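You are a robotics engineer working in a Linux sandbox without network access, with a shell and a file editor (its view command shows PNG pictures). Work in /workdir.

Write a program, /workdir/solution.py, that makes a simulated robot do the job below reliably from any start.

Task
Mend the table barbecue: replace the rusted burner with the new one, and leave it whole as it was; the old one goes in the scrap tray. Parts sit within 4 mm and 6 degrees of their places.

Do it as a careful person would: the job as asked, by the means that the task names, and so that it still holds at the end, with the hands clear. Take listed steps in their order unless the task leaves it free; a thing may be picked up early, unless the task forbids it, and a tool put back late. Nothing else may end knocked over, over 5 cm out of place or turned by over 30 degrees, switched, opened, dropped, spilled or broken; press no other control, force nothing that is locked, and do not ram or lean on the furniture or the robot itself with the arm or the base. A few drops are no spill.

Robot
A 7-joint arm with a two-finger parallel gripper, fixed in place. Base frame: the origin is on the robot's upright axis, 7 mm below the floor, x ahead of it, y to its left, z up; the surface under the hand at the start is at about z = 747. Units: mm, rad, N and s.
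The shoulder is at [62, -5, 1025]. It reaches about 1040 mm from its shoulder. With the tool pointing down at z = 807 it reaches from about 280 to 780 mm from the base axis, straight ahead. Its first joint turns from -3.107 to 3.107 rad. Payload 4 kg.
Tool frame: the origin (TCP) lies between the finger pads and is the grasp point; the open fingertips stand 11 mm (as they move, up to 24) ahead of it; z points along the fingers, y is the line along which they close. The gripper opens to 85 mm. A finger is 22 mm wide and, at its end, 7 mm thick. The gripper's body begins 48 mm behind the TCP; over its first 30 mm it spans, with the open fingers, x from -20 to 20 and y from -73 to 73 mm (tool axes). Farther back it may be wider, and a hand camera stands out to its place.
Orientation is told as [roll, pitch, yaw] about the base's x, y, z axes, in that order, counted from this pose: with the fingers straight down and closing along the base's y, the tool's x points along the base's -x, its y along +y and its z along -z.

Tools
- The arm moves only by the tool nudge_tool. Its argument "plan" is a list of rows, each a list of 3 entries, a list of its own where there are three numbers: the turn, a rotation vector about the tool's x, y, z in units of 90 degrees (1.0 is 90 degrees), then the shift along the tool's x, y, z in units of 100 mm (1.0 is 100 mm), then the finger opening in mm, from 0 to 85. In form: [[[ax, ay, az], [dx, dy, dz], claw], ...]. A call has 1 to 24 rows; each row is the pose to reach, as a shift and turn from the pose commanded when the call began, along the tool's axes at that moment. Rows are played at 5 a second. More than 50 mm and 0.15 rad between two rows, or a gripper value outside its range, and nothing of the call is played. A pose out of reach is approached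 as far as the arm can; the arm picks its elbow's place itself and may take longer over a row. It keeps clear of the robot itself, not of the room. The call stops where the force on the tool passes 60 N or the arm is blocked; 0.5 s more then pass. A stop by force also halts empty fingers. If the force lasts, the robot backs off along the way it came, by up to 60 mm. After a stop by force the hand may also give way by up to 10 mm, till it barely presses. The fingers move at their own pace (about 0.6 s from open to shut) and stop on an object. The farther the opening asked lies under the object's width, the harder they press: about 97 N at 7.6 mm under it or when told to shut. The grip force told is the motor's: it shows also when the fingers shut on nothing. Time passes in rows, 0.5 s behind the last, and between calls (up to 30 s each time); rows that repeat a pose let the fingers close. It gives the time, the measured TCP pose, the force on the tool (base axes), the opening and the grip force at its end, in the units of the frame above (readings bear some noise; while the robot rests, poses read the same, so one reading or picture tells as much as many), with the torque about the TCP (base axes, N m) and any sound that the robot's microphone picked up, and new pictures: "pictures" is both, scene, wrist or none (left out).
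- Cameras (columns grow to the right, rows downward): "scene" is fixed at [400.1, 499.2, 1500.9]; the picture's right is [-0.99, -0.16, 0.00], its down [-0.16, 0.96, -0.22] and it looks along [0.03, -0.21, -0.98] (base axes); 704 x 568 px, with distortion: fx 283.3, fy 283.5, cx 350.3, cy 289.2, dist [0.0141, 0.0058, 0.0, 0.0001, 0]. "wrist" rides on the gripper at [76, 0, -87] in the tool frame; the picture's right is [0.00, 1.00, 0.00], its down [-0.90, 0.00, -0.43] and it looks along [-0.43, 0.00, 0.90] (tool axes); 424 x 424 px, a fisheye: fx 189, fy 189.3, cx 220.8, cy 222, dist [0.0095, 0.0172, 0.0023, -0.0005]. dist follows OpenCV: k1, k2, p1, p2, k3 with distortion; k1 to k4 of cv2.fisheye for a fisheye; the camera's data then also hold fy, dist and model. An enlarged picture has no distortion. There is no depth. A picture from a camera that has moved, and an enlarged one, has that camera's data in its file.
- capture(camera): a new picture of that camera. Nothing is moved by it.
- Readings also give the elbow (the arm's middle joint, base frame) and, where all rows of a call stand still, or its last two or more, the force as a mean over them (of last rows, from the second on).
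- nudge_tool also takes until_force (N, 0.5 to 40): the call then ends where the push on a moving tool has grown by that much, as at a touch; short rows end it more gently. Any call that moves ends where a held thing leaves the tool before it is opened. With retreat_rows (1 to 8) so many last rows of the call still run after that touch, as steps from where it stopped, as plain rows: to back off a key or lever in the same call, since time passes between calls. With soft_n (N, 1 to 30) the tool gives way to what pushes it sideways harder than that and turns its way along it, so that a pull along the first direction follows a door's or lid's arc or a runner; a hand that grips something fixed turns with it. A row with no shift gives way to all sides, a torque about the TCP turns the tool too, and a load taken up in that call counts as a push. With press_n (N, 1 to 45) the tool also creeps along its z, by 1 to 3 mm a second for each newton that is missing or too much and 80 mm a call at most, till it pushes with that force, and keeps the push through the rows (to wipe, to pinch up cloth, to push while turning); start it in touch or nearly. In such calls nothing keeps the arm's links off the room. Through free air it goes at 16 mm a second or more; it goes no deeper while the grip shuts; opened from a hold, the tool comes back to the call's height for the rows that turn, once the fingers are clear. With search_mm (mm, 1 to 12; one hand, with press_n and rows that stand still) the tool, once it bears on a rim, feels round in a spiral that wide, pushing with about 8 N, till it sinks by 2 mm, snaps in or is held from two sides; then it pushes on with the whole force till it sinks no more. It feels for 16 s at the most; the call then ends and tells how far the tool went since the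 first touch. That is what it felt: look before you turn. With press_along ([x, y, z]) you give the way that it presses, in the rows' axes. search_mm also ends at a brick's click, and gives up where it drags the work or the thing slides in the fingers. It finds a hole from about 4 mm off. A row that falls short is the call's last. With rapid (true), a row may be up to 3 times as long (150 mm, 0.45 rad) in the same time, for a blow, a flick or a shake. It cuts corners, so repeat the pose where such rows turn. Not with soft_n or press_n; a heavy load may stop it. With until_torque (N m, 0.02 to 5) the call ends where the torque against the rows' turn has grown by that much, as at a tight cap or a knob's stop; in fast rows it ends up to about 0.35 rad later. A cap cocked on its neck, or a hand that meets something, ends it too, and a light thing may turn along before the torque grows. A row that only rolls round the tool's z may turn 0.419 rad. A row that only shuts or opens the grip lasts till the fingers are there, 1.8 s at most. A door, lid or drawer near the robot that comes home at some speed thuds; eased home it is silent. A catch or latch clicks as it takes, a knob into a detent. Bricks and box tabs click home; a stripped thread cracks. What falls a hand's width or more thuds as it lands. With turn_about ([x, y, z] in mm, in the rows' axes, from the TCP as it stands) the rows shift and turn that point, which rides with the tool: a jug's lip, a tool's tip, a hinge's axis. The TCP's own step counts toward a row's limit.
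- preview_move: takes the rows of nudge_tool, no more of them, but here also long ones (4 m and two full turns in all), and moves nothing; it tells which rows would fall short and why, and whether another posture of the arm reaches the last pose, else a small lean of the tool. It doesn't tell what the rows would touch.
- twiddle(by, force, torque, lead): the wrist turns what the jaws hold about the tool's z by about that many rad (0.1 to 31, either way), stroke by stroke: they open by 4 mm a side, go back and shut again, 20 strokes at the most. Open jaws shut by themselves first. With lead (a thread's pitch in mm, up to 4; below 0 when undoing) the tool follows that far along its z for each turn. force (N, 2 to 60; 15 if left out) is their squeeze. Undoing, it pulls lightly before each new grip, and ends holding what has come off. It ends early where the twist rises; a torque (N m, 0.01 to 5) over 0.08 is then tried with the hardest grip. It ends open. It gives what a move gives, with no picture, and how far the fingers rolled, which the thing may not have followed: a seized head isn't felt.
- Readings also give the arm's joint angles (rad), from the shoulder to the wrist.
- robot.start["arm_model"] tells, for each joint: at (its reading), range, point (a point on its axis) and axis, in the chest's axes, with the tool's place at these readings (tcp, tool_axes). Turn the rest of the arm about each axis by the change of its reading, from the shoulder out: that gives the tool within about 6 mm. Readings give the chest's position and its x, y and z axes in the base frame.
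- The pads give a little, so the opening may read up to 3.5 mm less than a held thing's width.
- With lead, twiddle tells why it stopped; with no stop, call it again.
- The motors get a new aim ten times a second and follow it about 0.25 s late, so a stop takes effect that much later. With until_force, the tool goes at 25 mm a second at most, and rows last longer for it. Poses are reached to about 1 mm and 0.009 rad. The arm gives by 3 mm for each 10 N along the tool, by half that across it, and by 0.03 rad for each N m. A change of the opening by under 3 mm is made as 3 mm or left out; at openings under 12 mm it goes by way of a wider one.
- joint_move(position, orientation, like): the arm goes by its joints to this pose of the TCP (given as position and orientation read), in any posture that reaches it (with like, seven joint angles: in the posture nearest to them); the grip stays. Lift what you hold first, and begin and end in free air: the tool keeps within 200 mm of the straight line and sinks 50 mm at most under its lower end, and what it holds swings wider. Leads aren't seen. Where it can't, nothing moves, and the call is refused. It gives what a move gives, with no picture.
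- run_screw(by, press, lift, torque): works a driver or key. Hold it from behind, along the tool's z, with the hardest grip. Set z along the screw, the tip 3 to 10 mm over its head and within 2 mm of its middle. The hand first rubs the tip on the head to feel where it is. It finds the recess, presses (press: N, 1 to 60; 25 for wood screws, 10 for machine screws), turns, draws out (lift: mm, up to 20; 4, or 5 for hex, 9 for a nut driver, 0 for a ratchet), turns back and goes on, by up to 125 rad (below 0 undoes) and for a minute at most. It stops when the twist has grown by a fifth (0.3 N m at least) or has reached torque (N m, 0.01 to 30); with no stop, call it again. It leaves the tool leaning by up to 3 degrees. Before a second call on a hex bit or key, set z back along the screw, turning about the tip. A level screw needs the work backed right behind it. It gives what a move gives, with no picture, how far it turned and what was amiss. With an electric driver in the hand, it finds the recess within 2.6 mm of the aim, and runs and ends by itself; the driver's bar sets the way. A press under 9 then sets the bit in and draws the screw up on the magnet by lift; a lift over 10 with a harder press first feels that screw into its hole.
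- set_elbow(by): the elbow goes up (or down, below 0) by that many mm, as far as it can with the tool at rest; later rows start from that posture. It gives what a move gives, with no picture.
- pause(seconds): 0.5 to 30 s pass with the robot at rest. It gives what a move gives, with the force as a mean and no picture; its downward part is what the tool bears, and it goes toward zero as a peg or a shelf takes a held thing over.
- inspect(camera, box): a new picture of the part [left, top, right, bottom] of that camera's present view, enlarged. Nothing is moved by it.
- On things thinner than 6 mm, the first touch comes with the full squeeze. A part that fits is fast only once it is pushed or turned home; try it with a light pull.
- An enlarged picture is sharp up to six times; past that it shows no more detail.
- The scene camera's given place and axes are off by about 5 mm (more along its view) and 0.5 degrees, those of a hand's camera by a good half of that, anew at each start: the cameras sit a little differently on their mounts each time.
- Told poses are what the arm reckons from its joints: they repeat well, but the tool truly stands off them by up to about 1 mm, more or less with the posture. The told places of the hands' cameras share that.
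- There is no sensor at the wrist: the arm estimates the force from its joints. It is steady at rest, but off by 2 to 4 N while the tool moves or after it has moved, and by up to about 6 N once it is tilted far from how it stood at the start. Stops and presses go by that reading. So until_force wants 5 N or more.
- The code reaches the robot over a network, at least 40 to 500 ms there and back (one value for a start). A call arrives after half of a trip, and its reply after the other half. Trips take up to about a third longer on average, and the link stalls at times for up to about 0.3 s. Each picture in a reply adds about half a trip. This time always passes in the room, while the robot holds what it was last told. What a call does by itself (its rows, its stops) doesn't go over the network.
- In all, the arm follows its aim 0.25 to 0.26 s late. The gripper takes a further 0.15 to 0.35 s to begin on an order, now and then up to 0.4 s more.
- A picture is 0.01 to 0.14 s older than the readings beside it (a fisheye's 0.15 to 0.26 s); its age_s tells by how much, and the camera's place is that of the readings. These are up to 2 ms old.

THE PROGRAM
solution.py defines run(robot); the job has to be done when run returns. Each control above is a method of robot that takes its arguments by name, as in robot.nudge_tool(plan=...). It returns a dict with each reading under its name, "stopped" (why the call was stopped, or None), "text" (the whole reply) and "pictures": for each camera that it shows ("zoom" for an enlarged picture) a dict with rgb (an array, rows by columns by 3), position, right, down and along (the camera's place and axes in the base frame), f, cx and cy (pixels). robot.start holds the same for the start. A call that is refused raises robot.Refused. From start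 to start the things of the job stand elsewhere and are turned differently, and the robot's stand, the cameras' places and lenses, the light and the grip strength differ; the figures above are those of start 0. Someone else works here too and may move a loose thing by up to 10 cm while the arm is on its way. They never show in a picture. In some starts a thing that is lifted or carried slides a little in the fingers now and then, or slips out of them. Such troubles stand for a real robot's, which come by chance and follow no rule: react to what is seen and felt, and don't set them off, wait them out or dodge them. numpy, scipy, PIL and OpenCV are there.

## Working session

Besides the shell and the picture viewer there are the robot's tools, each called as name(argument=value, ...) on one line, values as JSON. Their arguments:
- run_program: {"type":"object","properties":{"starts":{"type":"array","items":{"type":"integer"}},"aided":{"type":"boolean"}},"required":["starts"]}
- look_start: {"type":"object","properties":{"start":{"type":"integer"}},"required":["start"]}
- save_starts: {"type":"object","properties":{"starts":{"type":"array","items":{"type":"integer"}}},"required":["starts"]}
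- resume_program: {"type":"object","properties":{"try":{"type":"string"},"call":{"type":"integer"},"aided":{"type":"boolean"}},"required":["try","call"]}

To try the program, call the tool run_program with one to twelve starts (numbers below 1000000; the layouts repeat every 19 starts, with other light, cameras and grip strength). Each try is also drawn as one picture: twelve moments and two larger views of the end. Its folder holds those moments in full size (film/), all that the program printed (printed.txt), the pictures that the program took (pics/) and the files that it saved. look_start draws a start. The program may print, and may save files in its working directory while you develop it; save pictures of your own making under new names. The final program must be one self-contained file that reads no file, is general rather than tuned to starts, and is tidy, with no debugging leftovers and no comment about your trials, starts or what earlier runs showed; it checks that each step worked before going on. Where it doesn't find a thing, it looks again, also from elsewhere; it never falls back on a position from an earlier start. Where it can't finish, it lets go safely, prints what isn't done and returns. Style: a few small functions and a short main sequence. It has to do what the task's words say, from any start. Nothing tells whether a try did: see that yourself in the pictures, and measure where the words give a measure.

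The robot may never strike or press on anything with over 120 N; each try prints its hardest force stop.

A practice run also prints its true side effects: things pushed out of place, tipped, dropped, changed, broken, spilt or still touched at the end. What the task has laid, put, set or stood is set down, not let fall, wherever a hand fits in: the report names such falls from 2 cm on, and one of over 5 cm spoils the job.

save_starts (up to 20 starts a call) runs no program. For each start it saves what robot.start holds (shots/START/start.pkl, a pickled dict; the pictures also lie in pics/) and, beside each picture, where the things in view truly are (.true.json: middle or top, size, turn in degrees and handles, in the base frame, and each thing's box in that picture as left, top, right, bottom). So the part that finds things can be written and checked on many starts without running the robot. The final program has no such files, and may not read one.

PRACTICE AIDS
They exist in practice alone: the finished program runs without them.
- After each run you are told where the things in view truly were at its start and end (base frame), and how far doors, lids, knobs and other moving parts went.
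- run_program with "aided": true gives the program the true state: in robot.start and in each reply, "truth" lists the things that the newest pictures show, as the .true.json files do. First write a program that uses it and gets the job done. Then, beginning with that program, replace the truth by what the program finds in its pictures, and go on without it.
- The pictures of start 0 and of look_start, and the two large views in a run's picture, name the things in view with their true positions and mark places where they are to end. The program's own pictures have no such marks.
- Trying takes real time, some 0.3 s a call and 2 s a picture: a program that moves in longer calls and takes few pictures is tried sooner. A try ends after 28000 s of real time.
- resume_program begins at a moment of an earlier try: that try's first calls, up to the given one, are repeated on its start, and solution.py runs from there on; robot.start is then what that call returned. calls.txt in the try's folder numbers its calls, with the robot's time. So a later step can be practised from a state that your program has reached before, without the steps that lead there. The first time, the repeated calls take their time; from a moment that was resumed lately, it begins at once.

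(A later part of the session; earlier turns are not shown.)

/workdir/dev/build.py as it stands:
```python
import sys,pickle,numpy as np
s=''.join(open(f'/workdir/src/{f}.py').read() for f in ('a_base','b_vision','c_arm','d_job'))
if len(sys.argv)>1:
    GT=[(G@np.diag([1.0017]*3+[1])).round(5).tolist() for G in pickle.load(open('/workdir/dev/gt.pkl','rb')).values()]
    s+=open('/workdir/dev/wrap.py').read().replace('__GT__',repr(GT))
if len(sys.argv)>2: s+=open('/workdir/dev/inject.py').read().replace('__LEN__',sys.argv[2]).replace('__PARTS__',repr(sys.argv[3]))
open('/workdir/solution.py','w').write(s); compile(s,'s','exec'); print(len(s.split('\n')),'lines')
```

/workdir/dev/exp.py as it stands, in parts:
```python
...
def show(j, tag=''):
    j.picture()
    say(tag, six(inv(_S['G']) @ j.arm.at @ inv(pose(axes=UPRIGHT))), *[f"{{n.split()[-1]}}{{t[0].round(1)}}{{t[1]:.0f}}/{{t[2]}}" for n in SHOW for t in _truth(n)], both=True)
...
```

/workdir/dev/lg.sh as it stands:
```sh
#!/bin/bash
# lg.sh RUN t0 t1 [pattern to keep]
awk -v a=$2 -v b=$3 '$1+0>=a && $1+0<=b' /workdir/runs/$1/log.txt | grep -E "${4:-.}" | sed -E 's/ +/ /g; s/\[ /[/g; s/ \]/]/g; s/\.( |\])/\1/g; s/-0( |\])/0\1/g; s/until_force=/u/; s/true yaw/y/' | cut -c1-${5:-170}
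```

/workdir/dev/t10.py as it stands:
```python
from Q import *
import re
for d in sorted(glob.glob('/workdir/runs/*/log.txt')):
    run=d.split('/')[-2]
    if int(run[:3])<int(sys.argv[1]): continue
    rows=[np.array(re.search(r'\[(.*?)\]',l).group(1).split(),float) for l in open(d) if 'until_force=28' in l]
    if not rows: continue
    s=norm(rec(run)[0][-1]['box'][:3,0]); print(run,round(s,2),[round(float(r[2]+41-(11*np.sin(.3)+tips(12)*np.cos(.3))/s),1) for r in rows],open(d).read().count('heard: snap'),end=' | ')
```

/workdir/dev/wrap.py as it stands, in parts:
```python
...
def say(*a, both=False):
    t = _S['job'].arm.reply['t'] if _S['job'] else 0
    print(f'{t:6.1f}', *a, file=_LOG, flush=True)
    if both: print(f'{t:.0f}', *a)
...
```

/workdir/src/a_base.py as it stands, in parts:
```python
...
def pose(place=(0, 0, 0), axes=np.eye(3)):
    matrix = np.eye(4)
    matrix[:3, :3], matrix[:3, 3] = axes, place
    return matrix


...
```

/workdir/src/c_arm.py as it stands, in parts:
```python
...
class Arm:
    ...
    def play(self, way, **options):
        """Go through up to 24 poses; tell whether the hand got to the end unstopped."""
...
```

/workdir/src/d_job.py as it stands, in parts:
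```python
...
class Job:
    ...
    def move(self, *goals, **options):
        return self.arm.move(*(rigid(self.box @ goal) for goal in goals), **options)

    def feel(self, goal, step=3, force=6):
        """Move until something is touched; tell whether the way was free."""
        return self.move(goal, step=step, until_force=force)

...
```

run_program(starts=[67,68,69,70,71,72,73,74,75], aided=true)

```text
start 67: the program ran to its end; ended at 506 s after 231 calls; force stops 0; side effects: none; picture: runs/034_start67/film.png
truly, at the start (base frame, mm): burner middle [433.0, 244.0, 804.0], turned -90.0 degrees; burner middle [412.0, -89.0, 754.0], turned 104.0 degrees; flame tent middle [441.0, 244.0, 838.0], turned -90.0 degrees; flame tent middle [440.0, 64.0, 838.0], turned -90.0 degrees; wire grate middle [441.0, 244.0, 857.0], turned -90.0 degrees; wire grate middle [440.0, 64.0, 857.0], turned -90.0 degrees; scrap top [391.0, -262.0, 748.0], turned -101.0 degrees; first barbecue dial middle [283.0, 245.0, 805.0], turned to 0.0 degrees (shut 0.0, open 90.0); table barbecue middle [434.0, 154.0, 808.0], turned -90.0 degrees; second barbecue dial middle [282.0, 66.0, 805.0], turned to 0.0 degrees (shut 0.0, open 90.0)
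truly, at the end (base frame, mm): burner middle [433.0, 244.0, 804.0], turned -90.0 degrees; burner middle [432.0, 64.0, 804.0], turned -90.0 degrees; flame tent middle [441.0, 244.0, 838.0], turned -90.0 degrees; flame tent middle [439.0, 248.0, 888.0], turned -59.0 degrees; wire grate middle [441.0, 244.0, 857.0], turned -90.0 degrees; wire grate middle [442.0, 243.0, 870.0], turned -90.0 degrees; burner pin middle [537.0, 64.0, 815.0], turned -90.0 degrees; rusted burner middle [392.0, -262.0, 757.0], turned -101.0 degrees; scrap top [391.0, -262.0, 748.0], turned -101.0 degrees; second barbecue dial middle [282.0, 65.0, 805.0], turned to 0.0 degrees (shut 0.0, open 90.0); table barbecue middle [435.0, 154.0, 808.0], turned -90.0 degrees; first barbecue dial middle [283.0, 245.0, 805.0], turned to 0.0 degrees (shut 0.0, open 90.0); scrap tray middle [391.0, -262.0, 762.0], turned -101.0 degrees; leaflet middle [761.0, -202.0, 873.0], turned -102.0 degrees
truly, parts that move: first barbecue dial turns from 0 (shut) to 90 (open) degrees: 0 at the start, 0 to 0 on the way, 0 at the end; second barbecue dial turns from 0 (shut) to 90 (open) degrees: 0 at the start, 0 to 0 on the way, 0 at the end
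244 MISHAP fit new burner : the new burner needs a new grip
320 fit new burner x 3
501 fit_pin x 10
Stopped, as it does not sit as it should. Not done: pin the burner; put the flame tent back; put the grate back
506 END grate[-89   1  -3]0/0 tent[-94  -2  15]31/0 burner[ 90  -8 -69]0/0 pin[ 89  97 -58]0/1 burner[ 416  -46 -116]-11/0 tray[ 416  -47 -111]-11/0

start 68: the program ran to its end; ended at 462 s after 232 calls; force stops 0; side effects: none; picture: runs/034_start68/film.png
truly, at the start (base frame, mm): burner middle [575.0, 317.0, 751.0], turned -64.0 degrees; flame tent middle [293.0, 546.0, 831.0], turned -51.0 degrees; flame tent middle [401.0, 414.0, 831.0], turned -51.0 degrees; wire grate middle [293.0, 546.0, 850.0], turned -51.0 degrees; wire grate middle [401.0, 414.0, 850.0], turned -51.0 degrees; scrap top [626.0, 188.0, 746.0], turned -55.0 degrees; first barbecue dial middle [177.0, 450.0, 801.0], turned to 0.0 degrees (shut 0.0, open 90.0); second barbecue dial middle [285.0, 319.0, 801.0], turned to 0.0 degrees (shut 0.0, open 90.0); table barbecue middle [343.0, 476.0, 804.0], turned -51.0 degrees
truly, at the end (base frame, mm): flame tent middle [293.0, 546.0, 831.0], turned -51.0 degrees; flame tent middle [400.0, 413.0, 831.0], turned -51.0 degrees; wire grate middle [293.0, 546.0, 850.0], turned -51.0 degrees; wire grate middle [401.0, 414.0, 850.0], turned -51.0 degrees; rusted burner middle [627.0, 190.0, 755.0], turned -54.0 degrees; scrap top [626.0, 188.0, 746.0], turned -55.0 degrees; second barbecue dial middle [285.0, 319.0, 801.0], turned to 0.0 degrees (shut 0.0, open 90.0); table barbecue middle [343.0, 476.0, 804.0], turned -51.0 degrees; first barbecue dial middle [177.0, 450.0, 801.0], turned to 0.0 degrees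 (shut 0.0, open 90.0); scrap tray middle [626.0, 188.0, 761.0], turned -55.0 degrees; leaflet middle [825.0, 411.0, 873.0], turned -52.0 degrees
truly, parts that move: first barbecue dial turns from 0 (shut) to 90 (open) degrees: 0 at the start, 0 to 0 on the way, 0 at the end; second barbecue dial turns from 0 (shut) to 90 (open) degrees: 0 at the start, 0 to 0 on the way, 0 at the end
461 END grate[ 90   0 -16]-0/0 tent[ 90  -2 -36]-0/0 burner[ 90  -8 -68]-0/0 burner[ 422   35 -116]-3/0 tray[ 423   33 -109]-4/0

start 69: the program ran to its end; ended at 574 s after 255 calls; force stops 0; side effects: none; picture: runs/034_start69/film.png
truly, at the start (base frame, mm): burner middle [445.0, 365.0, 800.0], turned -86.0 degrees; burner middle [553.0, 44.0, 750.0], turned 80.0 degrees; flame tent middle [454.0, 366.0, 833.0], turned -86.0 degrees; flame tent middle [467.0, 190.0, 833.0], turned -86.0 degrees; wire grate middle [454.0, 366.0, 852.0], turned -86.0 degrees; wire grate middle [467.0, 190.0, 852.0], turned -86.0 degrees; scrap top [490.0, -92.0, 744.0], turned -77.0 degrees; scrap tray middle [490.0, -92.0, 758.0], turned -77.0 degrees; second barbecue dial middle [312.0, 178.0, 801.0], turned to 0.0 degrees (shut 0.0, open 90.0); table barbecue middle [454.0, 277.0, 804.0], turned -86.0 degrees; leaflet middle [804.0, 44.0, 880.0], turned -82.0 degrees; first barbecue dial middle [299.0, 354.0, 801.0], turned to 0.0 degrees (shut 0.0, open 90.0)
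truly, at the end (base frame, mm): flame tent middle [453.0, 365.0, 833.0], turned -86.0 degrees; flame tent middle [466.0, 189.0, 833.0], turned -86.0 degrees; wire grate middle [453.0, 365.0, 852.0], turned -86.0 degrees; wire grate middle [466.0, 189.0, 852.0], turned -85.0 degrees; rusted burner middle [493.0, -91.0, 754.0], turned -77.0 degrees; scrap top [490.0, -92.0, 744.0], turned -77.0 degrees; second barbecue dial middle [311.0, 178.0, 801.0], turned to 0.0 degrees (shut 0.0, open 90.0); table barbecue middle [454.0, 277.0, 804.0], turned -86.0 degrees; scrap tray middle [490.0, -92.0, 758.0], turned -77.0 degrees; first barbecue dial middle [298.0, 354.0, 801.0], turned to 0.0 degrees (shut 0.0, open 90.0); leaflet middle [804.0, 44.0, 880.0], turned -82.0 degrees
truly, parts that move: second barbecue dial turns from 0 (shut) to 90 (open) degrees: 0 at the start, 0 to 0 on the way, 0 at the end; first barbecue dial turns from 0 (shut) to 90 (open) degrees: 0 at the start, 0 to 0 on the way, 0 at the end
289 MISHAP fit new burner : the new burner needs a new grip
374 fit new burner x 3
573 END grate[ 91  -1 -16]1/0 tent[ 91  -1 -35]-0/0 burner[ 91  -9 -69]-0/0 burner[ 378    5 -116]9/0 tray[ 378    2 -112]9/0

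start 70: the program ran to its end; ended at 442 s after 227 calls; force stops 0; side effects: none; picture: runs/034_start70/film.png
truly, at the start (base frame, mm): burner middle [444.0, 474.0, 747.0], turned 139.0 degrees; flame tent middle [168.0, 655.0, 825.0], turned -40.0 degrees; flame tent middle [296.0, 548.0, 825.0], turned -40.0 degrees; wire grate middle [168.0, 655.0, 843.0], turned -40.0 degrees; wire grate middle [296.0, 548.0, 843.0], turned -40.0 degrees; scrap top [524.0, 348.0, 742.0], turned -40.0 degrees; second barbecue dial middle [202.0, 435.0, 795.0], turned to -0.0 degrees (shut 0.0, open 90.0); first barbecue dial middle [74.0, 542.0, 795.0], turned to -0.0 degrees (shut 0.0, open 90.0); table barbecue middle [229.0, 597.0, 798.0], turned -40.0 degrees
truly, at the end (base frame, mm): flame tent middle [168.0, 656.0, 825.0], turned -40.0 degrees; flame tent middle [297.0, 548.0, 825.0], turned -40.0 degrees; wire grate middle [168.0, 656.0, 843.0], turned -40.0 degrees; wire grate middle [297.0, 548.0, 843.0], turned -40.0 degrees; rusted burner middle [522.0, 345.0, 751.0], turned -40.0 degrees; scrap top [524.0, 348.0, 742.0], turned -40.0 degrees; table barbecue middle [228.0, 598.0, 798.0], turned -40.0 degrees; scrap tray middle [524.0, 348.0, 756.0], turned -40.0 degrees; leaflet middle [636.0, 654.0, 875.0], turned -47.0 degrees
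truly, parts that move: second barbecue dial turns from 0 (shut) to 90 (open) degrees: -0 at the start, -0 to -0 on the way, 0 at the end; first barbecue dial turns from 0 (shut) to 90 (open) degrees: -0 at the start, -0 to -0 on the way, 0 at the end
441 END grate[ 91   0 -16]-0/0 tent[ 91   0 -35]-0/0 burner[ 89  -8 -68]-0/0 burner[ 415  -12 -115]-0/0 tray[ 415   -8 -109]-0/0

start 71: the program ran to its end; ended at 794 s after 353 calls; force stops 0; side effects: none; picture: runs/034_start71/film.png
truly, at the start (base frame, mm): burner middle [415.0, 282.0, 811.0], turned -92.0 degrees; burner middle [343.0, -57.0, 756.0], turned -98.0 degrees; flame tent middle [424.0, 282.0, 847.0], turned -92.0 degrees; flame tent middle [418.0, 90.0, 847.0], turned -92.0 degrees; wire grate middle [424.0, 282.0, 868.0], turned -92.0 degrees; wire grate middle [418.0, 90.0, 868.0], turned -92.0 degrees; scrap top [402.0, -189.0, 750.0], turned -92.0 degrees; first barbecue dial middle [255.0, 287.0, 812.0], turned to 0.0 degrees (shut 0.0, open 90.0); table barbecue middle [415.0, 186.0, 815.0], turned -92.0 degrees; second barbecue dial middle [249.0, 95.0, 812.0], turned to 0.0 degrees (shut 0.0, open 90.0)
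truly, at the end (base frame, mm): burner middle [415.0, 282.0, 811.0], turned -92.0 degrees; flame tent middle [424.0, 282.0, 847.0], turned -92.0 degrees; flame tent middle [418.0, 88.0, 847.0], turned -92.0 degrees; wire grate middle [424.0, 282.0, 868.0], turned -92.0 degrees; wire grate middle [419.0, 89.0, 868.0], turned -92.0 degrees; rusted burner middle [401.0, -188.0, 761.0], turned -92.0 degrees; scrap top [401.0, -189.0, 750.0], turned -92.0 degrees; second barbecue dial middle [249.0, 95.0, 812.0], turned to 0.0 degrees (shut 0.0, open 90.0); table barbecue middle [415.0, 186.0, 815.0], turned -92.0 degrees; scrap tray middle [401.0, -189.0, 765.0], turned -92.0 degrees; first barbecue dial middle [255.0, 287.0, 812.0], turned to 0.0 degrees (shut 0.0, open 90.0)
truly, parts that move: first barbecue dial turns from 0 (shut) to 90 (open) degrees: 0 at the start, 0 to 0 on the way, 0 at the end; second barbecue dial turns from 0 (shut) to 90 (open) degrees: 0 at the start, 0 to 0 on the way, 0 at the end
275 MISHAP fit new burner : the part slipped out
319 MISHAP fit new burner : the new burner needs a new grip
377 fit new burner x 4
422 MISHAP fit_pin : the part slipped out
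478 MISHAP fit_pin : the pin needs a new grip
525 MISHAP fit_pin : the fingers missed the pin
588 MISHAP fit_pin : the pin needs a new grip
687 fit_pin x 5
794 END grate[ 90   1 -15]-0/0 tent[ 91   0 -35]-0/0 burner[ 90  -8 -69]-0/0 burner[ 349   -8 -115]-0/0 tray[ 350   -8 -111]-0/0

start 72: the program ran to its end; ended at 511 s after 275 calls; force stops 0; side effects: none; picture: runs/034_start72/film.png
truly, at the start (base frame, mm): burner middle [465.0, 404.0, 745.0], turned -40.0 degrees; flame tent middle [230.0, 598.0, 830.0], turned -40.0 degrees; flame tent middle [367.0, 481.0, 830.0], turned -40.0 degrees; wire grate middle [230.0, 598.0, 849.0], turned -40.0 degrees; wire grate middle [367.0, 481.0, 849.0], turned -40.0 degrees; scrap top [600.0, 280.0, 739.0], turned -27.0 degrees; first barbecue dial middle [126.0, 476.0, 797.0], turned to 0.0 degrees (shut 0.0, open 90.0); second barbecue dial middle [264.0, 359.0, 797.0], turned to 0.0 degrees (shut 0.0, open 90.0); table barbecue middle [295.0, 535.0, 800.0], turned -40.0 degrees
truly, at the end (base frame, mm): burner middle [224.0, 591.0, 796.0], turned -40.0 degrees; flame tent middle [230.0, 598.0, 830.0], turned -40.0 degrees; flame tent middle [368.0, 480.0, 830.0], turned -40.0 degrees; wire grate middle [230.0, 598.0, 849.0], turned -40.0 degrees; wire grate middle [368.0, 482.0, 849.0], turned -41.0 degrees; rusted burner middle [600.0, 279.0, 749.0], turned -27.0 degrees; scrap top [600.0, 280.0, 739.0], turned -27.0 degrees; second barbecue dial middle [264.0, 359.0, 797.0], turned to 0.0 degrees (shut 0.0, open 90.0); table barbecue middle [295.0, 535.0, 800.0], turned -40.0 degrees; first barbecue dial middle [126.0, 476.0, 797.0], turned to 0.0 degrees (shut 0.0,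 open 90.0); scrap tray middle [600.0, 280.0, 752.0], turned -27.0 degrees; leaflet middle [719.0, 575.0, 871.0], turned -36.0 degrees
truly, parts that move: first barbecue dial turns from 0 (shut) to 90 (open) degrees: 0 at the start, 0 to 0 on the way, 0 at the end; second barbecue dial turns from 0 (shut) to 90 (open) degrees: 0 at the start, 0 to 0 on the way, 0 at the end
222 MISHAP fit new burner : there is no room to grip the new burner
251 MISHAP fit new burner : the part slipped out
300 fit new burner x 4
428 fit_pin x 2
511 END grate[ 89   1 -16]-1/0 tent[ 91   0 -35]0/0 burner[ 90  -9 -69]-1/0 burner[ 395   -3 -115]13/0 tray[ 394   -2 -112]13/0

start 73: the program ran to its end; ended at 470 s after 247 calls; force stops 0; side effects: none; picture: runs/034_start73/film.png
truly, at the start (base frame, mm): burner middle [391.0, 213.0, 749.0], turned -46.0 degrees; flame tent middle [245.0, 517.0, 832.0], turned -51.0 degrees; flame tent middle [356.0, 380.0, 832.0], turned -51.0 degrees; wire grate middle [245.0, 517.0, 851.0], turned -51.0 degrees; wire grate middle [356.0, 380.0, 851.0], turned -51.0 degrees; scrap top [535.0, 136.0, 744.0], turned -37.0 degrees; first barbecue dial middle [124.0, 420.0, 800.0], turned to 0.0 degrees (shut 0.0, open 90.0); table barbecue middle [296.0, 445.0, 803.0], turned -51.0 degrees; second barbecue dial middle [235.0, 283.0, 800.0], turned to 0.0 degrees (shut 0.0, open 90.0)
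truly, at the end (base frame, mm): flame tent middle [245.0, 517.0, 832.0], turned -51.0 degrees; flame tent middle [355.0, 380.0, 832.0], turned -51.0 degrees; wire grate middle [245.0, 517.0, 851.0], turned -51.0 degrees; wire grate middle [357.0, 380.0, 851.0], turned -51.0 degrees; rusted burner middle [536.0, 137.0, 753.0], turned -37.0 degrees; scrap top [535.0, 136.0, 744.0], turned -37.0 degrees; second barbecue dial middle [235.0, 283.0, 800.0], turned to 0.0 degrees (shut 0.0, open 90.0); table barbecue middle [296.0, 445.0, 803.0], turned -51.0 degrees; first barbecue dial middle [124.0, 420.0, 800.0], turned to 0.0 degrees (shut 0.0, open 90.0); scrap tray middle [535.0, 136.0, 759.0], turned -37.0 degrees; leaflet middle [729.0, 458.0, 873.0], turned -54.0 degrees
truly, parts that move: first barbecue dial turns from 0 (shut) to 90 (open) degrees: 0 at the start, 0 to 0 on the way, 0 at the end; second barbecue dial turns from 0 (shut) to 90 (open) degrees: 0 at the start, 0 to 0 on the way, 0 at the end
247 MISHAP fit new burner : the new burner needs a new grip
298 fit new burner x 3
469 END grate[ 91   1 -16]0/0 tent[ 90   0 -35]0/0 burner[ 90  -7 -69]0/0 burner[ 398  -12 -116]14/0 tray[ 398  -13 -109]14/0

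start 74: the program ran to its end; ended at 851 s after 393 calls; force stops 0; side effects: none; picture: runs/034_start74/film.png
truly, at the start (base frame, mm): burner middle [493.0, 159.0, 794.0], turned -96.0 degrees; burner middle [511.0, -162.0, 743.0], turned 91.0 degrees; flame tent middle [502.0, 158.0, 828.0], turned -96.0 degrees; flame tent middle [484.0, -22.0, 828.0], turned -96.0 degrees; wire grate middle [502.0, 158.0, 848.0], turned -96.0 degrees; wire grate middle [484.0, -22.0, 848.0], turned -96.0 degrees; scrap top [499.0, -340.0, 737.0], turned -97.0 degrees; table barbecue middle [487.0, 69.0, 798.0], turned -96.0 degrees; second barbecue dial middle [325.0, -6.0, 795.0], turned to 0.0 degrees (shut 0.0, open 90.0); first barbecue dial middle [343.0, 174.0, 795.0], turned to 0.0 degrees (shut 0.0, open 90.0); scrap tray middle [499.0, -340.0, 751.0], turned -97.0 degrees
truly, at the end (base frame, mm): burner middle [493.0, 159.0, 794.0], turned -96.0 degrees; burner middle [505.0, -156.0, 743.0], turned 85.0 degrees; flame tent middle [502.0, 158.0, 828.0], turned -96.0 degrees; flame tent middle [503.0, 163.0, 879.0], turned -64.0 degrees; wire grate middle [502.0, 158.0, 848.0], turned -96.0 degrees; wire grate middle [503.0, 157.0, 861.0], turned -96.0 degrees; rusted burner middle [503.0, -341.0, 747.0], turned -97.0 degrees; scrap top [499.0, -340.0, 737.0], turned -97.0 degrees; second barbecue dial middle [325.0, -6.0, 795.0], turned to 0.0 degrees (shut 0.0, open 90.0); table barbecue middle [487.0, 69.0, 798.0], turned -96.0 degrees; first barbecue dial middle [343.0, 174.0, 795.0], turned to 0.0 degrees (shut 0.0, open 90.0); scrap tray middle [499.0, -340.0, 751.0], turned -97.0 degrees
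truly, parts that move: second barbecue dial turns from 0 (shut) to 90 (open) degrees: 0 at the start, 0 to 0 on the way, 0 at the end; first barbecue dial turns from 0 (shut) to 90 (open) degrees: 0 at the start, 0 to 0 on the way, 0 at the end
254 MISHAP fit new burner : the part slipped out
325 MISHAP fit new burner : the new burner is not to be seen
846 fit new burner x 10
Stopped, as the new burner is not to be seen. Not done: fit the new burner; pin the burner; put the flame tent back; put the grate back
851 END grate[-89   1  -2]-0/0 tent[-95   1  15]32/0 burner[ 220   34 -119]-179/41 burner[ 402   50 -115]-1/0 tray[ 402   46 -111]-1/0

start 75: the program ran to its end; ended at 434 s after 227 calls; force stops 0; side effects: none; picture: runs/034_start75/film.png
truly, at the start (base frame, mm): burner middle [382.0, 56.0, 744.0], turned -86.0 degrees; flame tent middle [388.0, 406.0, 825.0], turned -83.0 degrees; flame tent middle [409.0, 234.0, 825.0], turned -83.0 degrees; wire grate middle [388.0, 406.0, 844.0], turned -83.0 degrees; wire grate middle [409.0, 234.0, 844.0], turned -83.0 degrees; scrap top [441.0, -47.0, 738.0], turned -75.0 degrees; first barbecue dial middle [237.0, 388.0, 794.0], turned to 0.0 degrees (shut 0.0, open 90.0); table barbecue middle [393.0, 319.0, 797.0], turned -83.0 degrees; second barbecue dial middle [257.0, 216.0, 794.0], turned to 0.0 degrees (shut 0.0, open 90.0)
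truly, at the end (base frame, mm): burner middle [380.0, 405.0, 793.0], turned -83.0 degrees; flame tent middle [388.0, 406.0, 825.0], turned -83.0 degrees; flame tent middle [408.0, 233.0, 825.0], turned -84.0 degrees; wire grate middle [388.0, 406.0, 844.0], turned -83.0 degrees; wire grate middle [409.0, 233.0, 844.0], turned -83.0 degrees; rusted burner middle [441.0, -48.0, 747.0], turned -75.0 degrees; scrap top [441.0, -47.0, 738.0], turned -75.0 degrees; second barbecue dial middle [257.0, 216.0, 794.0], turned to 0.0 degrees (shut 0.0, open 90.0); table barbecue middle [393.0, 319.0, 797.0], turned -83.0 degrees; scrap tray middle [441.0, -47.0, 752.0], turned -75.0 degrees; first barbecue dial middle [237.0, 388.0, 794.0], turned to 0.0 degrees (shut 0.0, open 90.0); leaflet middle [754.0, 15.0, 858.0], turned -93.0 degrees
truly, parts that move: first barbecue dial turns from 0 (shut) to 90 (open) degrees: 0 at the start, 0 to 0 on the way, 0 at the end; second barbecue dial turns from 0 (shut) to 90 (open) degrees: 0 at the start, 0 to 0 on the way, 0 at the end
434 END grate[ 91   0 -16]0/0 tent[ 91  -1 -35]-1/0 burner[ 90  -8 -68]-1/0 burner[ 384   -1 -116]8/0 tray[ 383   -1 -111]8/0
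```

```bash
cd /workdir && dev/lg.sh 034_start67 335 450 | head -70
```

```text
 341.4 > [-309.3 -132.4 129.9 -1.2 68.4 -165.1] F [0 1 1] M [-0.2 -0.1 0.1] o 23.6 
 341.4 swing [0.94, 0.67, -0.92, 1.66, 1.29, 1.52, 0.95] like [0.89, 0.67, -0.99, 1.68, 1.3, 1.55, 0.94]
 343.4 > [-308 -132 61.6 -0.9 68 -164.6] F [-1 1 1] M [-0.2 -0.1 0.1] o 23.6 
 350.1 > [-308.4 -131.4 -90.1 -0.9 68 -164.6] F [0 2 0] M [-0.1 0.1 0.2] o 23.6 u10 
 351.9 > [-309.1 -118.7 -102.1 -0.9 68 -164.6] F [1 1 0] M [0 0 0.2] o 23.6 u6 
 353.1 > [-309 -118.8 -102.1 -0.9 68 -164.6] F [1 1 0] M [-0.1 0 0.2] o 13.9 
 354.6 > [-308.5 -118.8 -67.6 -0.9 67.9 -164.7] F [0 1 -2] M [0.1 -0.1 0.2] o 13.9 
 360.2 > [-309.9 -123.4 -67.1 44.3 -12.1 29.5] F [0 2 1] M [-0.3 0.1 0.2] o 13.9 u12 
 361.8 > [-309.2 -124.5 -67.4 44.9 0.1 -0.2] F [0 1 1] M [-0.2 0 0.1] o 13.9 u12 
 367.0 > [85.1 76.7 6.4 44.6 -4.6 -10.7] F [0 2 0] M [-0.2 0.1 0.2] o 13.9 
 369.0 > [87.3 76.5 -9.5 44.6 -4.6 -10.8] F [-1 2 1] M [-0.1 -0.1 0.1] o 13.9 u8 
 370.9 > [95.2 77.1 -8.9 45.1 -4.3 -10.9] F [-1 2 1] M [-0.2 0.1 0.1] o 13.9 u10 
 373.5 > [94 77.3 -19.1 45.4 -4.3 -10.8] F [0 2 0] M [-0.1 -0.1 0.2] o 13.9 STOP u5 
 374.9 > [86.3 75.7 -15.5 44.3 -4.7 -10.7] F [0 1 0] M [-0.1 -0.1 0.2] o 13.9 u10 
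 376.8 > [86.8 76.2 -18.7 44.7 -4.7 -10.7] F [0 0 1] M [0 0 0.3] o 13.9 STOP u5 
 378.0 > [85.2 73.8 -14.9 44.7 -4.7 -10.7] F [1 1 -1] M [0 0 0.2] o 13.9 u10 
 379.8 > [85.7 74.4 -19 44.9 -4.7 -10.9] F [-1 2 1] M [-0.2 -0.1 0.1] o 13.9 STOP u5 
 381.0 > [86.2 77.6 -14.8 44.5 -4.2 -11.1] F [-1 1 0] M [-0.2 -0.1 -0.1] o 13.9 u10 
 383.6 > [85.8 77.9 -23.9 44.8 -4 -11.1] F [0 2 2] M [-0.2 -0.1 0.1] o 13.9 STOP u5 
 388.6 > [85.7 79.5 -35.1 45.8 -4.7 -11.3] F [0 2 16] M [0.1 -0.1 -0.1] o 13.9 press_n=16 
 393.6 > [85.6 79.4 -38.1 45.8 -4.4 -11] F [-1 1 15] M [0.3 -0.1 0] o 13.9 press_n=16 
 398.7 > [85.4 79.3 -40.3 45.6 -4.5 -11] F [-1 2 16] M [0 -0.2 0] o 13.9 press_n=16 
 403.7 > [85.6 79.2 -42.1 45.9 -4.4 -10.9] F [-1 3 15] M [0 0 0] o 13.9 press_n=16 
 408.7 > [85.7 79.1 -42.4 46 -4.2 -11] F [0 2 15] M [0 0.1 0] o 13.6 press_n=16 
 409.5 > [85.7 79.3 -42.3 45.4 -4.1 -10.9] F [0 3 7] M [0 0.1 0.1] o 13.9 SHORT [-0.147, 0.838, -0.801, 2.431, 2.21, 1.169, -2.634]
 411.2 > [85.7 79.2 -42 45.6 -4.2 -10.9] F [1 3 0] M [-0.3 0.2 0.1] o 23.6 
 412.4 > [83.5 65.4 -33.6 45.2 -4.3 -11.5] F [0 2 1] M [-0.2 0.1 0] o 23.6 
 412.4 released
 413.6 > [83.5 65.5 -33.7 45.2 -4.3 -11.5] F [0 2 1] M [-0.2 0.1 0] o 11.5 
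 416.8 > [80.2 98.8 61.8 17.2 0.2 0.4] F [0 1 1] M [-0.2 -0.2 0] o 11.5 
 419.8 > [80.5 99.5 1.8 17.2 -0.1 -0.1] F [0 1 1] M [-0.2 0 0.1] o 11.5 u8 
 423.6 > [78.3 103.7 -9.8 18.4 -0.7 0] F [1 0 3] M [-0.1 0 0.2] o 11.5 STOP u28 
 423.6 STEP fit_pin 2
 425.4 > [80.9 99 60.9 17.2 0.3 -0.1] F [0 1 0] M [-0.3 0 0.1] o 11.5 
 428.4 > [80.7 99.1 0.3 17.2 0.2 0] F [1 2 1] M [-0.4 0.2 0.1] o 11.5 u8 
 432.1 > [79.2 103.2 -10 18.1 -0.5 0] F [0 0 3] M [-0.1 -0.1 0] o 11.5 STOP u28 
 432.1 STEP fit_pin 3
 433.9 > [81 99 60.9 17.1 -0.2 0] F [0 2 0] M [-0.3 -0.1 -0.1] o 11.5 
 436.9 > [80.1 99.7 0.9 17.2 0.3 0] F [2 0 1] M [-0.1 0.2 0.3] o 11.5 u8 
 440.7 > [79.1 103.8 -9.7 18.4 -0.5 0.2] F [0 0 3] M [0 -0.2 0] o 11.5 STOP u28 
 440.7 STEP fit_pin 4
 442.5 > [80.5 99.5 60.8 17.1 0 0] F [0 1 0] M [-0.2 0 0] o 11.5 
 445.5 > [79.7 99.3 0.2 17.1 0 0.1] F [0 1 2] M [-0.2 -0.1 0.1] o 11.5 u8 
 449.2 > [79.1 103.6 -9.9 18.1 -0.7 0.3] F [1 1 4] M [-0.3 0.1 0.1] o 11.5 STOP u28 
 449.2 STEP fit_pin 5
```

```bash
cd /workdir && dev/lg.sh 034_start74 215 330 | head -70
```

```text
 216.6 > [469.1 -17.3 60.7 0.1 0.2 -0.3] F [0 1 0] M [-0.2 0 0] o 85.2 
 218.9 > [397 -16.6 62.9 0.1 -0.6 0.1] F [0 0 1] M [0 0.1 -0.1] o 85.2 
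 218.9 RUST [22, 23] 3000 0.60 [404.4 49.9 -118.3 -1.5 0 -1.2] ERR [1.9 -0.6 -2.9] y -1.3 tilt 0 0.2s
 218.9 RUST [22, 23] 1500 0.59 [404.3 48.8 -119.1 0 0 -1.3] ERR [1.8 -1.7 -3.7] y -1.3 tilt 0 0.1s
 218.9 STEP fit new burner 1
 221.7 > [323.3 -68.3 62.4 -0.1 -0.1 0.2] F [0 0 1] M [0 -0.1 0] o 85.2 
 224.1 > [253 -68.2 62.5 -0.2 -0.1 0.2] F [0 1 0] M [-0.1 0 -0.1] o 85.2 
 224.1 STEEL [24, 25] 3000 0.41 [227.4 40 -119.2 0.4 0.2 -173.5] ERR [2.3 -0.6 0.2] y -173.3 tilt 0 0.3s
 224.1 STEEL [24, 25] 1500 0.42 [227.4 40 -119.1 0 0 -173.5] ERR [2.3 -0.6 0.2] y -173.3 tilt 0 0.2s
 226.9 > [253.4 -69.1 62.3 -0.3 0.1 -0.2] F [0 1 0] M [-0.1 -0.2 -0.1] o 25.2 
 228.5 > [252.9 -68.9 130.6 -0.1 0 -0.2] F [-1 0 1] M [0.1 -0.3 -0.1] o 25.2 
 237.8 > [240.4 1.4 129.5 -20.5 -0.8 -172] F [-1 0 0] M [0 -0.1 0] o 25.2 
 237.8 swing [-0.51, 0.45, 0.04, 1.47, -0.22, 1.35, -2.5] like [-0.54, 0.46, -0.0, 1.47, -0.21, 1.35, -2.53]
 240.5 > [240.3 0.7 63.1 -20.7 -1.5 -172.6] F [-1 1 1] M [-0.1 -0.2 -0.1] o 25.2 
 247.2 > [239.1 1.1 -86.1 -20.9 -1.6 -172.5] F [-1 1 2] M [-0.1 -0.2 0] o 25.2 u10 
 249.1 > [235.3 0.1 -102.7 -20.7 -1.4 -172.6] F [-1 -1 4] M [0.1 -0.4 0] o 25.2 u6 
 250.5 > [235.3 0 -102.6 -20.7 -1.6 -172.6] F [-1 0 1] M [0.1 -0.3 0] o 20.4 
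 250.5 STEEL [26] 1500 0.41 [227.3 38.7 -120.1 0.2 -0.1 -174.2] ERR [2.2 -2 -0.7] y -173.3 tilt 0 0.2s
 252.4 > [234.6 -0.3 -83.3 -20.7 -1.7 -172.6] F [-1 1 -1] M [-0.1 -0.2 -0.1] o 20.4 
 254.1 > [249.3 -18.4 -84 -21.6 -0.9 -174.7] F [-2 1 0] M [-0.1 -0.3 0] o 9.9 STOP u12 stopped in row 3: the held thing left the tool; the commanded pose is now the measu
 254.1 STOP stopped in row 3: the held thing left the tool; the commande
 254.1 MISHAP fit new burner : the part slipped out
 257.2 > [249.3 -18.4 -84 -21.6 -0.9 -174.6] F [-1 1 0] M [-0.1 -0.3 0] o 25.2 
 257.2 STEP fit new burner 2
 260.2 > [249.9 -18.8 129.2 -21.6 -0.9 -174.6] F [-1 1 1] M [-0.2 -0.2 -0.1] o 25.2 
 269.7 > [305.6 -43.9 129.6 -0.2 0 -0.2] F [-1 1 1] M [0 -0.2 0] o 25.2 
 269.7 swing [-0.57, 0.34, 0.01, 1.62, -0.0, 1.18, 0.48] like [-0.58, 0.33, -0.0, 1.63, -0.0, 1.18, 0.48]
 272.4 > [305.8 -44.3 62.8 0.2 0 0.1] F [-1 1 1] M [-0.1 -0.1 0] o 25.2 
 274.1 > [305.8 -44.2 62.7 0.2 0 0.1] F [0 1 1] M [-0.1 -0.1 0] o 85.2 
 276.6 > [235.3 -44.8 62 0.3 -0.2 0.2] F [-1 0 2] M [0 -0.1 0] o 85.2 
 276.6 STEEL [27, 28] 3000 0.20 [220.2 34.7 -119.2 0 0.4 -179.9] ERR [0.4 0.5 0.1] y -179.3 tilt 41 0.4s
 276.6 STEEL [27, 28] 20000 0.20 [220.2 34.7 -119.2 0 0.2 -179.9] ERR [0.4 0.6 0.2] y -179.3 tilt 41 0.7s
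 276.6 STEEL [27, 28] 30000 0.20 [220.2 34.8 -119.1 0 0.1 -179.9] ERR [0.4 0.7 0.2] y -179.3 tilt 41 0.8s
 276.6 STEEL [27, 28] 20000 0.20 [220.3 34.5 -118.7 0 -1.8 179.9] ERR [0.5 0.4 0.6] y -179.3 tilt 41 0.7s
 276.6 STEEL [27, 28] 1500 0.20 [220.2 34.7 -119.1 0 0 -179.8] ERR [0.4 0.6 0.2] y -179.3 tilt 41 0.2s
 281.9 > [314.9 -20.4 61.8 0.2 0.1 0.2] F [-1 1 1] M [0 -0.3 0] o 85.2 
 284.2 > [244.2 -20.8 63 -0.2 -0.1 0] F [-1 1 1] M [-0.1 -0.2 -0.1] o 85.2 
 284.2 STEEL [29, 30] 3000 0.21 [220.2 34.6 -118.4 0 -0.6 180] ERR [0.4 0.5 0.9] y -179.3 tilt 41 0.4s
 284.2 STEEL [29, 30] 20000 0.20 [220.2 34.8 -118.7 0 0.2 -180] ERR [0.4 0.7 0.6] y -179.3 tilt 41 0.7s
 284.2 STEEL [29, 30] 30000 0.20 [220.2 34.8 -118.7 0 0.1 -180] ERR [0.4 0.7 0.6] y -179.3 tilt 41 0.9s
 284.2 STEEL [29, 30] 20000 0.21 [220.2 34.4 -118.3 0 -1.3 179.9] ERR [0.4 0.2 1.1] y -179.3 tilt 41 0.7s
 284.2 STEEL [29, 30] 1500 0.20 [220.1 34.6 -119.1 0 0 -179.9] ERR [0.3 0.5 0.2] y -179.3 tilt 41 0.2s
 290.1 > [450.3 -37.1 61.2 -0.2 0.3 0.2] F [-2 2 1] M [-0.2 -0.3 -0.1] o 85.2 
 292.5 > [379.6 -37.2 61.4 0 -0.1 -0.1] F [-1 1 0] M [0 -0.2 0.1] o 85.2 
 292.5 STEEL [31, 32] 3000 0.10 [387.3 53.9 -117 0 0 -0.9] ERR [167.5 19.8 2.3] y -179.3 tilt 41 0.4s
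 292.5 STEEL [31, 32] 20000 0.23 [219.1 36.2 -118.9 0 0.2 -179] ERR [-0.7 2.1 0.4] y -179.3 tilt 41 0.7s
 292.5 STEEL [31, 32] 30000 0.14 [218.5 81.1 -118.9 0.4 0.1 179] ERR [-1.3 46.9 0.4] y -179.3 tilt 41 0.9s
 292.5 STEEL [31, 32] 20000 0.15 [413.2 36.7 -71.5 -5.5 0 0.1] ERR [193.4 2.6 47.8] y -179.3 tilt 41 0.7s
 292.5 STEEL [31, 32] 1500 0.23 [219 36.5 -119.1 0 0 -178.9] ERR [-0.8 2.3 0.2] y -179.3 tilt 41 0.2s
 298.4 > [178.3 -49.1 61.9 -0.1 -0.1 0] F [-1 1 1] M [-0.2 -0.2 -0.2] o 85.2 
 301.0 > [109 -47.9 61.9 0 0 -0.1] F [-1 1 1] M [-0.1 -0.2 -0.1] o 85.2 
 301.0 STEEL [33, 34] 3000 0.09 [89.3 31.5 -86.2 -0.2 -0.9 178.5] ERR [-130.5 -2.6 33.1] y -179.3 tilt 41 0.3s
 301.0 STEEL [33, 34] 20000 0.12 [105.5 -73.4 -85.4 0 -0.5 -170.8] ERR [-114.3 -107.6 34] y -179.3 tilt 41 0.6s
 301.0 STEEL [33, 34] 30000 0.12 [105.4 -73.4 -85.4 0.1 -0.5 -170.8] ERR [-114.4 -107.6 33.9] y -179.3 tilt 41 0.8s
 301.0 STEEL [33, 34] 20000 0.16 [100.4 -44.3 -63.9 0.7 -9.6 -171.8] ERR [-119.4 -78.5 55.4] y -179.3 tilt 41 0.6s
 306.7 > [310.3 -162.6 61.7 0 0.2 0] F [-2 2 1] M [-0.2 -0.3 -0.1] o 85.2 
 309.0 > [239.7 -162.3 61.5 0 -0.1 0] F [0 0 1] M [0.2 -0.1 -0.1] o 85.2 
 309.0 STEEL [35, 36] 3000 0.16 [221.3 -6.4 -119.2 0 -1.3 -178.6] ERR [1.5 -40.6 0.1] y -179.3 tilt 41 0.4s
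 309.0 STEEL [35, 36] 20000 0.17 [221.1 35.1 -118.3 0 -0.1 179.8] ERR [1.3 1 1] y -179.3 tilt 41 0.6s
 309.0 STEEL [35, 36] 30000 0.17 [221.1 35.1 -118.4 0 -0.2 179.8] ERR [1.3 1 0.9] y -179.3 tilt 41 0.8s
 309.0 STEEL [35, 36] 20000 0.17 [220.5 24 -119.3 0.1 -4.2 -178.8] ERR [0.7 -10.1 0] y -179.3 tilt 41 0.6s
 309.0 STEEL [35, 36] 1500 0.16 [221.3 0 -119.1 0 0 -178.9] ERR [1.5 -34.1 0.2] y -179.3 tilt 41 0.2s
 315.0 > [319.7 89.8 61.8 -0.3 0.2 -0.2] F [-1 0 0] M [0.1 -0.1 0] o 85.2 
 317.4 > [251.1 88.3 63.2 0 -0.1 0.2] F [-1 0 1] M [0 -0.3 0] o 85.2 
 317.4 STEEL [37, 38] 3000 0.14 [218.3 118.2 -119.3 0 0.2 178.1] ERR [-1.5 84.1 0] y -179.3 tilt 41 0.4s
 317.4 STEEL [37, 38] 20000 0.21 [219.7 36.5 -119.1 0 0.1 -179.5] ERR [-0.1 2.4 0.2] y -179.3 tilt 41 0.6s
 317.4 STEEL [37, 38] 30000 0.21 [219.7 36.5 -119.1 0 0.2 -179.5] ERR [-0.1 2.4 0.2] y -179.3 tilt 41 0.8s
 317.4 STEEL [37, 38] 20000 0.21 [219.7 36.5 -119 0 0.5 -179.6] ERR [-0.1 2.4 0.3] y -179.3 tilt 41 0.6s
 317.4 STEEL [37, 38] 1500 0.21 [219.7 36.6 -119.1 0 0 -179.5] ERR [-0.1 2.5 0.2] y -179.3 tilt 41 0.2s
 322.8 > [304.7 -42.7 60.7 0.3 0.1 -0.2] F [-2 1 2] M [-0.1 -0.2 -0.1] o 85.2 
```

```bash
cd /workdir && cat dev/pin.py | head -30; cd dev; python3 pin.py 033_start57 033_start58 033_start59 033_start61 034_start67 034_start68 034_start72 2>&1 | cut -c1-250; python3 t10.py 33 | tail -25; grep -n "42[0-9]\.\|41[0-9]\." ../runs/034_start67/calls.txt | cut -c1-160
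```

```text
from Q import *
for run in sys.argv[1:]:
    P,L=rec(run); print(run); last=None
    for i,r in enumerate(P):
        G=r['G']
        for t in r['truth'] or []:
            if t['name']=='burner pin':
                c=point(inv(G),*t['centre'])
                if norm(c-[-90,96,-63])>6:
                    s=f"{c.round(0)} {np.degrees(wrap(np.radians(t['yaw'])-np.arctan2(G[1,0],G[0,0]))):.0f}/{t['tilt']}"
                    if s!=last: print(' ',i,s,end=';')
                    last=s
    print()
033_start57
  13 [ 90.  97. -62.] 0/0;  14 [-315.  -92. -122.] 166/90;  38 [ 89.  97. -35.] 10/0;  39 [ 90.  97. -63.] 9/0;
033_start58
  13 [ 90.  96. -63.] -0/0;  31 [-313.  -93. -122.] -179/90;  33 [ 92.  95. -36.] 33/2;  34 [ 90.  96. -63.] 31/1;
033_start59
  13 [ 90.  98. -62.] -0/0;  34 [-312.  -98. -122.] -179/90;  36 [ 90.  95. -34.] 14/1;  37 [ 89.  97. -63.] 13/1;
033_start61
  13 [ 89.  96. -63.] 0/0;  31 [-308.  -96. -122.] -179/90;  33 [ 90.  96. -33.] 0/1;  34 [ 89.  96. -63.] 0/0;
034_start67
  13 [ 89.  96. -63.] 0/0;  35 [-307.  -95. -122.] -179/90;  37 [ 90.  95. -36.] -11/1;  38 [ 89.  97. -58.] 0/1;
034_start68
  13 [ 90.  96. -63.] -0/0;  34 [-307.  -96. -122.] -179/90;  36 [ 90.  98. -35.] -13/0;  37 [ 90.  96. -63.] -9/0;
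034_start72
  13 [ 89.  96. -63.] 0/0;  36 [-305.  -97. -122.] -179/90;  38 [-318.  -86. -122.] 149/90;  40 [ 87.  99. -34.] -11/0;  41 [ 89.  96. -63.] -11/0;
033_start57 0.91 [-0.3] 1 | 033_start58 1.0 [0.1] 1 | 033_start59 0.93 [-0.1] 1 | 033_start60 1.01 [-0.1] 1 | 033_start61 0.94 [0.0] 1 | 033_start62 0.99 [-0.2] 1 | 033_start63 1.03 [-0.2] 1 | 033_start64 0.99 [-0.2] 1 | 033_start65 0.99 [0.6] 1 | 033_start66 1.05 [0.1] 1 | 034_start67 0.99 [4.7, 4.5, 4.8, 4.6, 4.7, 4.9, 4.9, 4.7, 4.9, 5.0] 0 | 034_start68 0.95 [-0.1] 1 | 034_start69 0.98 [-0.2] 1 | 034_start70 0.93 [-0.1] 1 | 034_start71 1.07 [0.5] 1 | 034_start72 1.0 [-0.5] 1 | 034_start73 0.98 [-0.1] 1 | 034_start75 0.96 [-0.3] 1 | 196:196 411.2 s nudge_tool
197:197 412.4 s nudge_tool
198:198 413.6 s nudge_tool
199:199 416.8 s nudge_tool
200:200 419.8 s nudge_tool
201:201 423.6 s nudge_tool
202:202 425.4 s nudge_tool
203:203 428.4 s nudge_tool
```

```bash
cd /workdir && cat dev/exp.py; python3 dev/Q.py "034_start74:25,27,28" 3 1.4
```

```text
# exp.py RUN PIC PART body.py : dev build whose run() restores the job at that picture and runs the body
import sys,pickle,numpy as np,subprocess,textwrap
run,pic,part,body=sys.argv[1:5]
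subprocess.run(['python3','/workdir/dev/build.py','dev'])
R=pickle.load(open(f'/workdir/runs/{run}/rec.pkl','rb')); r=[x for x in R if x['kind']=='pic'][int(pic)]
L=lambda a: 'None' if a is None else f'np.array({np.round(a,6).tolist()})'
where={}; n=-1
for x in R:
    n+=x['kind']=='pic'
    if n>int(pic): break
    if x['kind']=='locate': where[x['shape']]=x['at']
s=f'''
def show(j, tag=''):
    j.picture()
    say(tag, six(inv(_S['G']) @ j.arm.at @ inv(pose(axes=UPRIGHT))), *[f"{{n.split()[-1]}}{{t[0].round(1)}}{{t[1]:.0f}}/{{t[2]}}" for n in SHOW for t in _truth(n)], both=True)
SHOW = ['burner', 'burner pin']
def _run(robot):
    j = job = _S['job'] = Job(robot); _S['G'] = {L(r['G'])}; j.box, j.white, j.mount = {L(r['box'])}, {L(r['white'])}, {L(r['mount'])}
    j.where = {{p: j.seats(p)[0] for p in (GRATE, TENT, OLD, NEW, PIN)}}; j.tray = {L(where.get('BOWL'))} if {'BOWL' in where} else j.tray
    j.part, j.held = {part}, {L(r['held'])}
    j.arm.claw = j.part.width * j.size - 9 if j.part else float(min(85, robot.start['opening'])); j.arm.holding = bool(j.part)
'''+textwrap.indent(open(body).read(),'    ')
open('/workdir/solution.py','a').write(s)
```

View /workdir/pics/a.png

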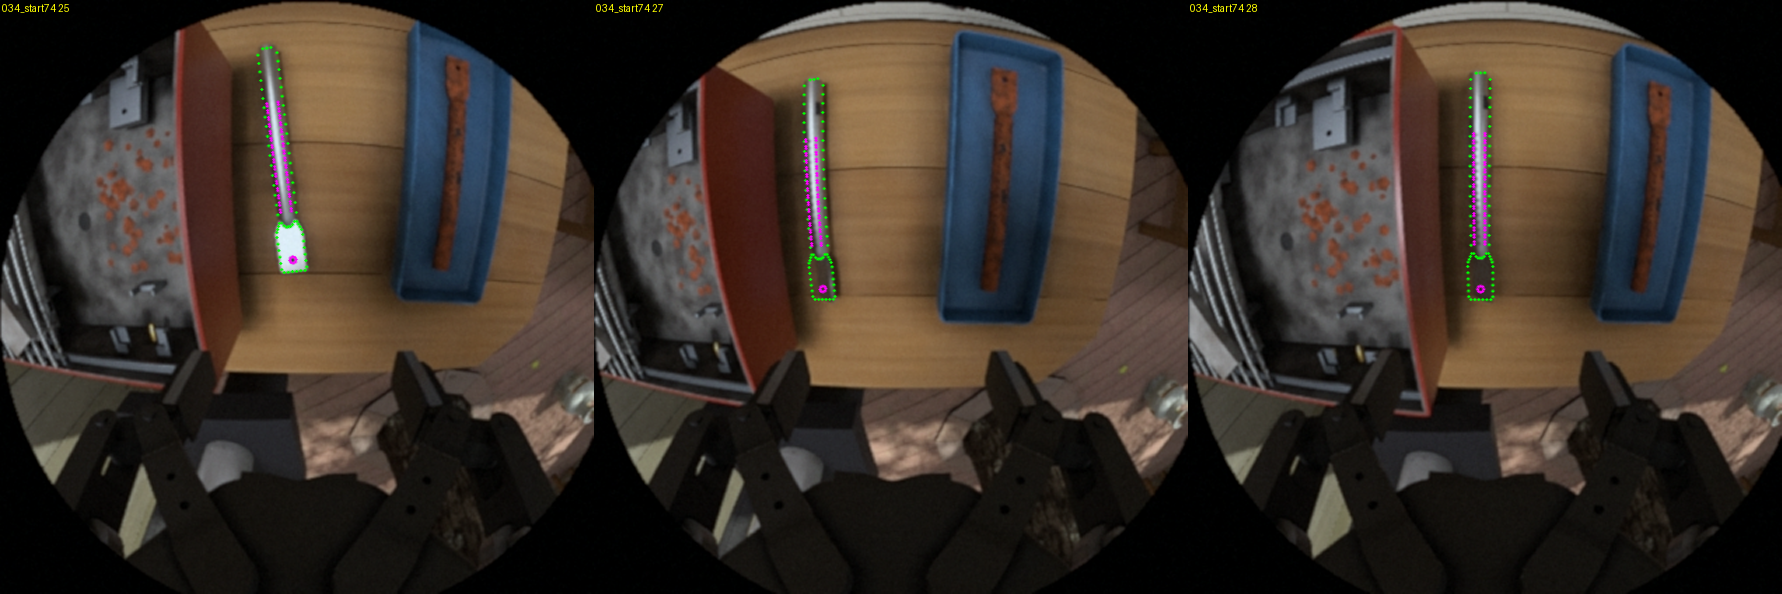

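```bash
cd /workdir && cat > /tmp/body.py <<'EOF'
show(j,'start')
j.feel(pose(Z*-20)@j.hand, 2, 8)
show(j,'touch')
for f in (25, 35, 45):
    j.arm.play(np.array([j.arm.aim]*12), press_n=f, press_along=(-j.arm.aim[2,:3]).tolist())
    say(j.arm.reply['contact_force'], both=True)
    show(j,f'press{f}')
j.move(pose(Z*40)@j.hand, step=8)
show(j,'up')
EOF
python3 dev/exp.py 034_start67 37 None /tmp/body.py
```

```text
1118 lines
```

resume_program(try="034_start67", call=200, aided=true)

```text
start 67: the program ran to its end; ended at 436 s after 13 calls; force stops 0; side effects: none; picture: runs/035_start67/film.png
truly, at the start (base frame, mm): burner middle [433.0, 244.0, 804.0], turned -90.0 degrees; burner middle [412.0, -89.0, 754.0], turned 104.0 degrees; flame tent middle [441.0, 244.0, 838.0], turned -90.0 degrees; flame tent middle [440.0, 64.0, 838.0], turned -90.0 degrees; wire grate middle [441.0, 244.0, 857.0], turned -90.0 degrees; wire grate middle [440.0, 64.0, 857.0], turned -90.0 degrees; scrap top [391.0, -262.0, 748.0], turned -101.0 degrees; first barbecue dial middle [283.0, 245.0, 805.0], turned to 0.0 degrees (shut 0.0, open 90.0); table barbecue middle [434.0, 154.0, 808.0], turned -90.0 degrees; second barbecue dial middle [282.0, 66.0, 805.0], turned to 0.0 degrees (shut 0.0, open 90.0)
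truly, at the end (base frame, mm): burner middle [433.0, 244.0, 804.0], turned -90.0 degrees; burner middle [432.0, 64.0, 804.0], turned -90.0 degrees; flame tent middle [441.0, 244.0, 838.0], turned -90.0 degrees; flame tent middle [439.0, 248.0, 888.0], turned -59.0 degrees; wire grate middle [441.0, 244.0, 857.0], turned -90.0 degrees; wire grate middle [442.0, 243.0, 870.0], turned -90.0 degrees; burner pin middle [537.0, 64.0, 815.0], turned -91.0 degrees; rusted burner middle [392.0, -262.0, 757.0], turned -101.0 degrees; scrap top [391.0, -262.0, 748.0], turned -101.0 degrees; second barbecue dial middle [282.0, 65.0, 805.0], turned to 0.0 degrees (shut 0.0, open 90.0); table barbecue middle [435.0, 154.0, 808.0], turned -90.0 degrees; first barbecue dial middle [283.0, 245.0, 805.0], turned to 0.0 degrees (shut 0.0, open 90.0); scrap tray middle [391.0, -262.0, 762.0], turned -101.0 degrees
truly, parts that move: first barbecue dial turns from 0 (shut) to 90 (open) degrees: 0 at the start, 0 to 0 on the way, 0 at the end; second barbecue dial turns from 0 (shut) to 90 (open) degrees: 0 at the start, 0 to 0 on the way, 0 at the end
420 start [81.2 99.6  1.7 17.2 -0.1  0.3] burner[ 90.2  -7.9 -68.8]0/0 pin[ 89.5  97.1 -57.8]-3/0
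423 touch [ 80.9 100.   -9.4  17.3  -0.1   0.2] burner[ 90.2  -7.9 -68.8]0/0 pin[ 89.5  97.1 -57.8]-3/0
426 [1.0, -2.1, 24.0]
426 press25 [ 79.5 103.2 -10.6  18.2  -0.5   0.4] burner[ 90.2  -7.9 -68.8]0/0 pin[ 88.4  99.1 -57.8]-3/6
429 [1.9, -7.8, 33.9]
429 press35 [ 84.5 104.5 -13.3  18.3  -1.    0.1] burner[ 90.2  -7.9 -68.8]0/0 pin[ 87.4  99.1 -58.8]3/9
432 [-2.5, -8.5, 45.0]
432 press45 [ 83.6 104.4 -12.5  18.5  -1.3   0.3] burner[ 90.2  -7.9 -68.8]0/0 pin[ 87.4  99.1 -58.8]2/10
434 up [ 81.1 100.   -9.5  17.2  -0.2   0.4] burner[ 90.2  -7.9 -68.8]0/0 pin[ 89.5  97.1 -57.8]-1/1
436 END grate[-89   1  -3]0/0 tent[-94  -2  15]31/0 burner[ 90  -8 -69]0/0 pin[ 89  97 -58]-1/0 burner[ 416  -46 -116]-11/0 tray[ 416  -47 -111]-11/0
```

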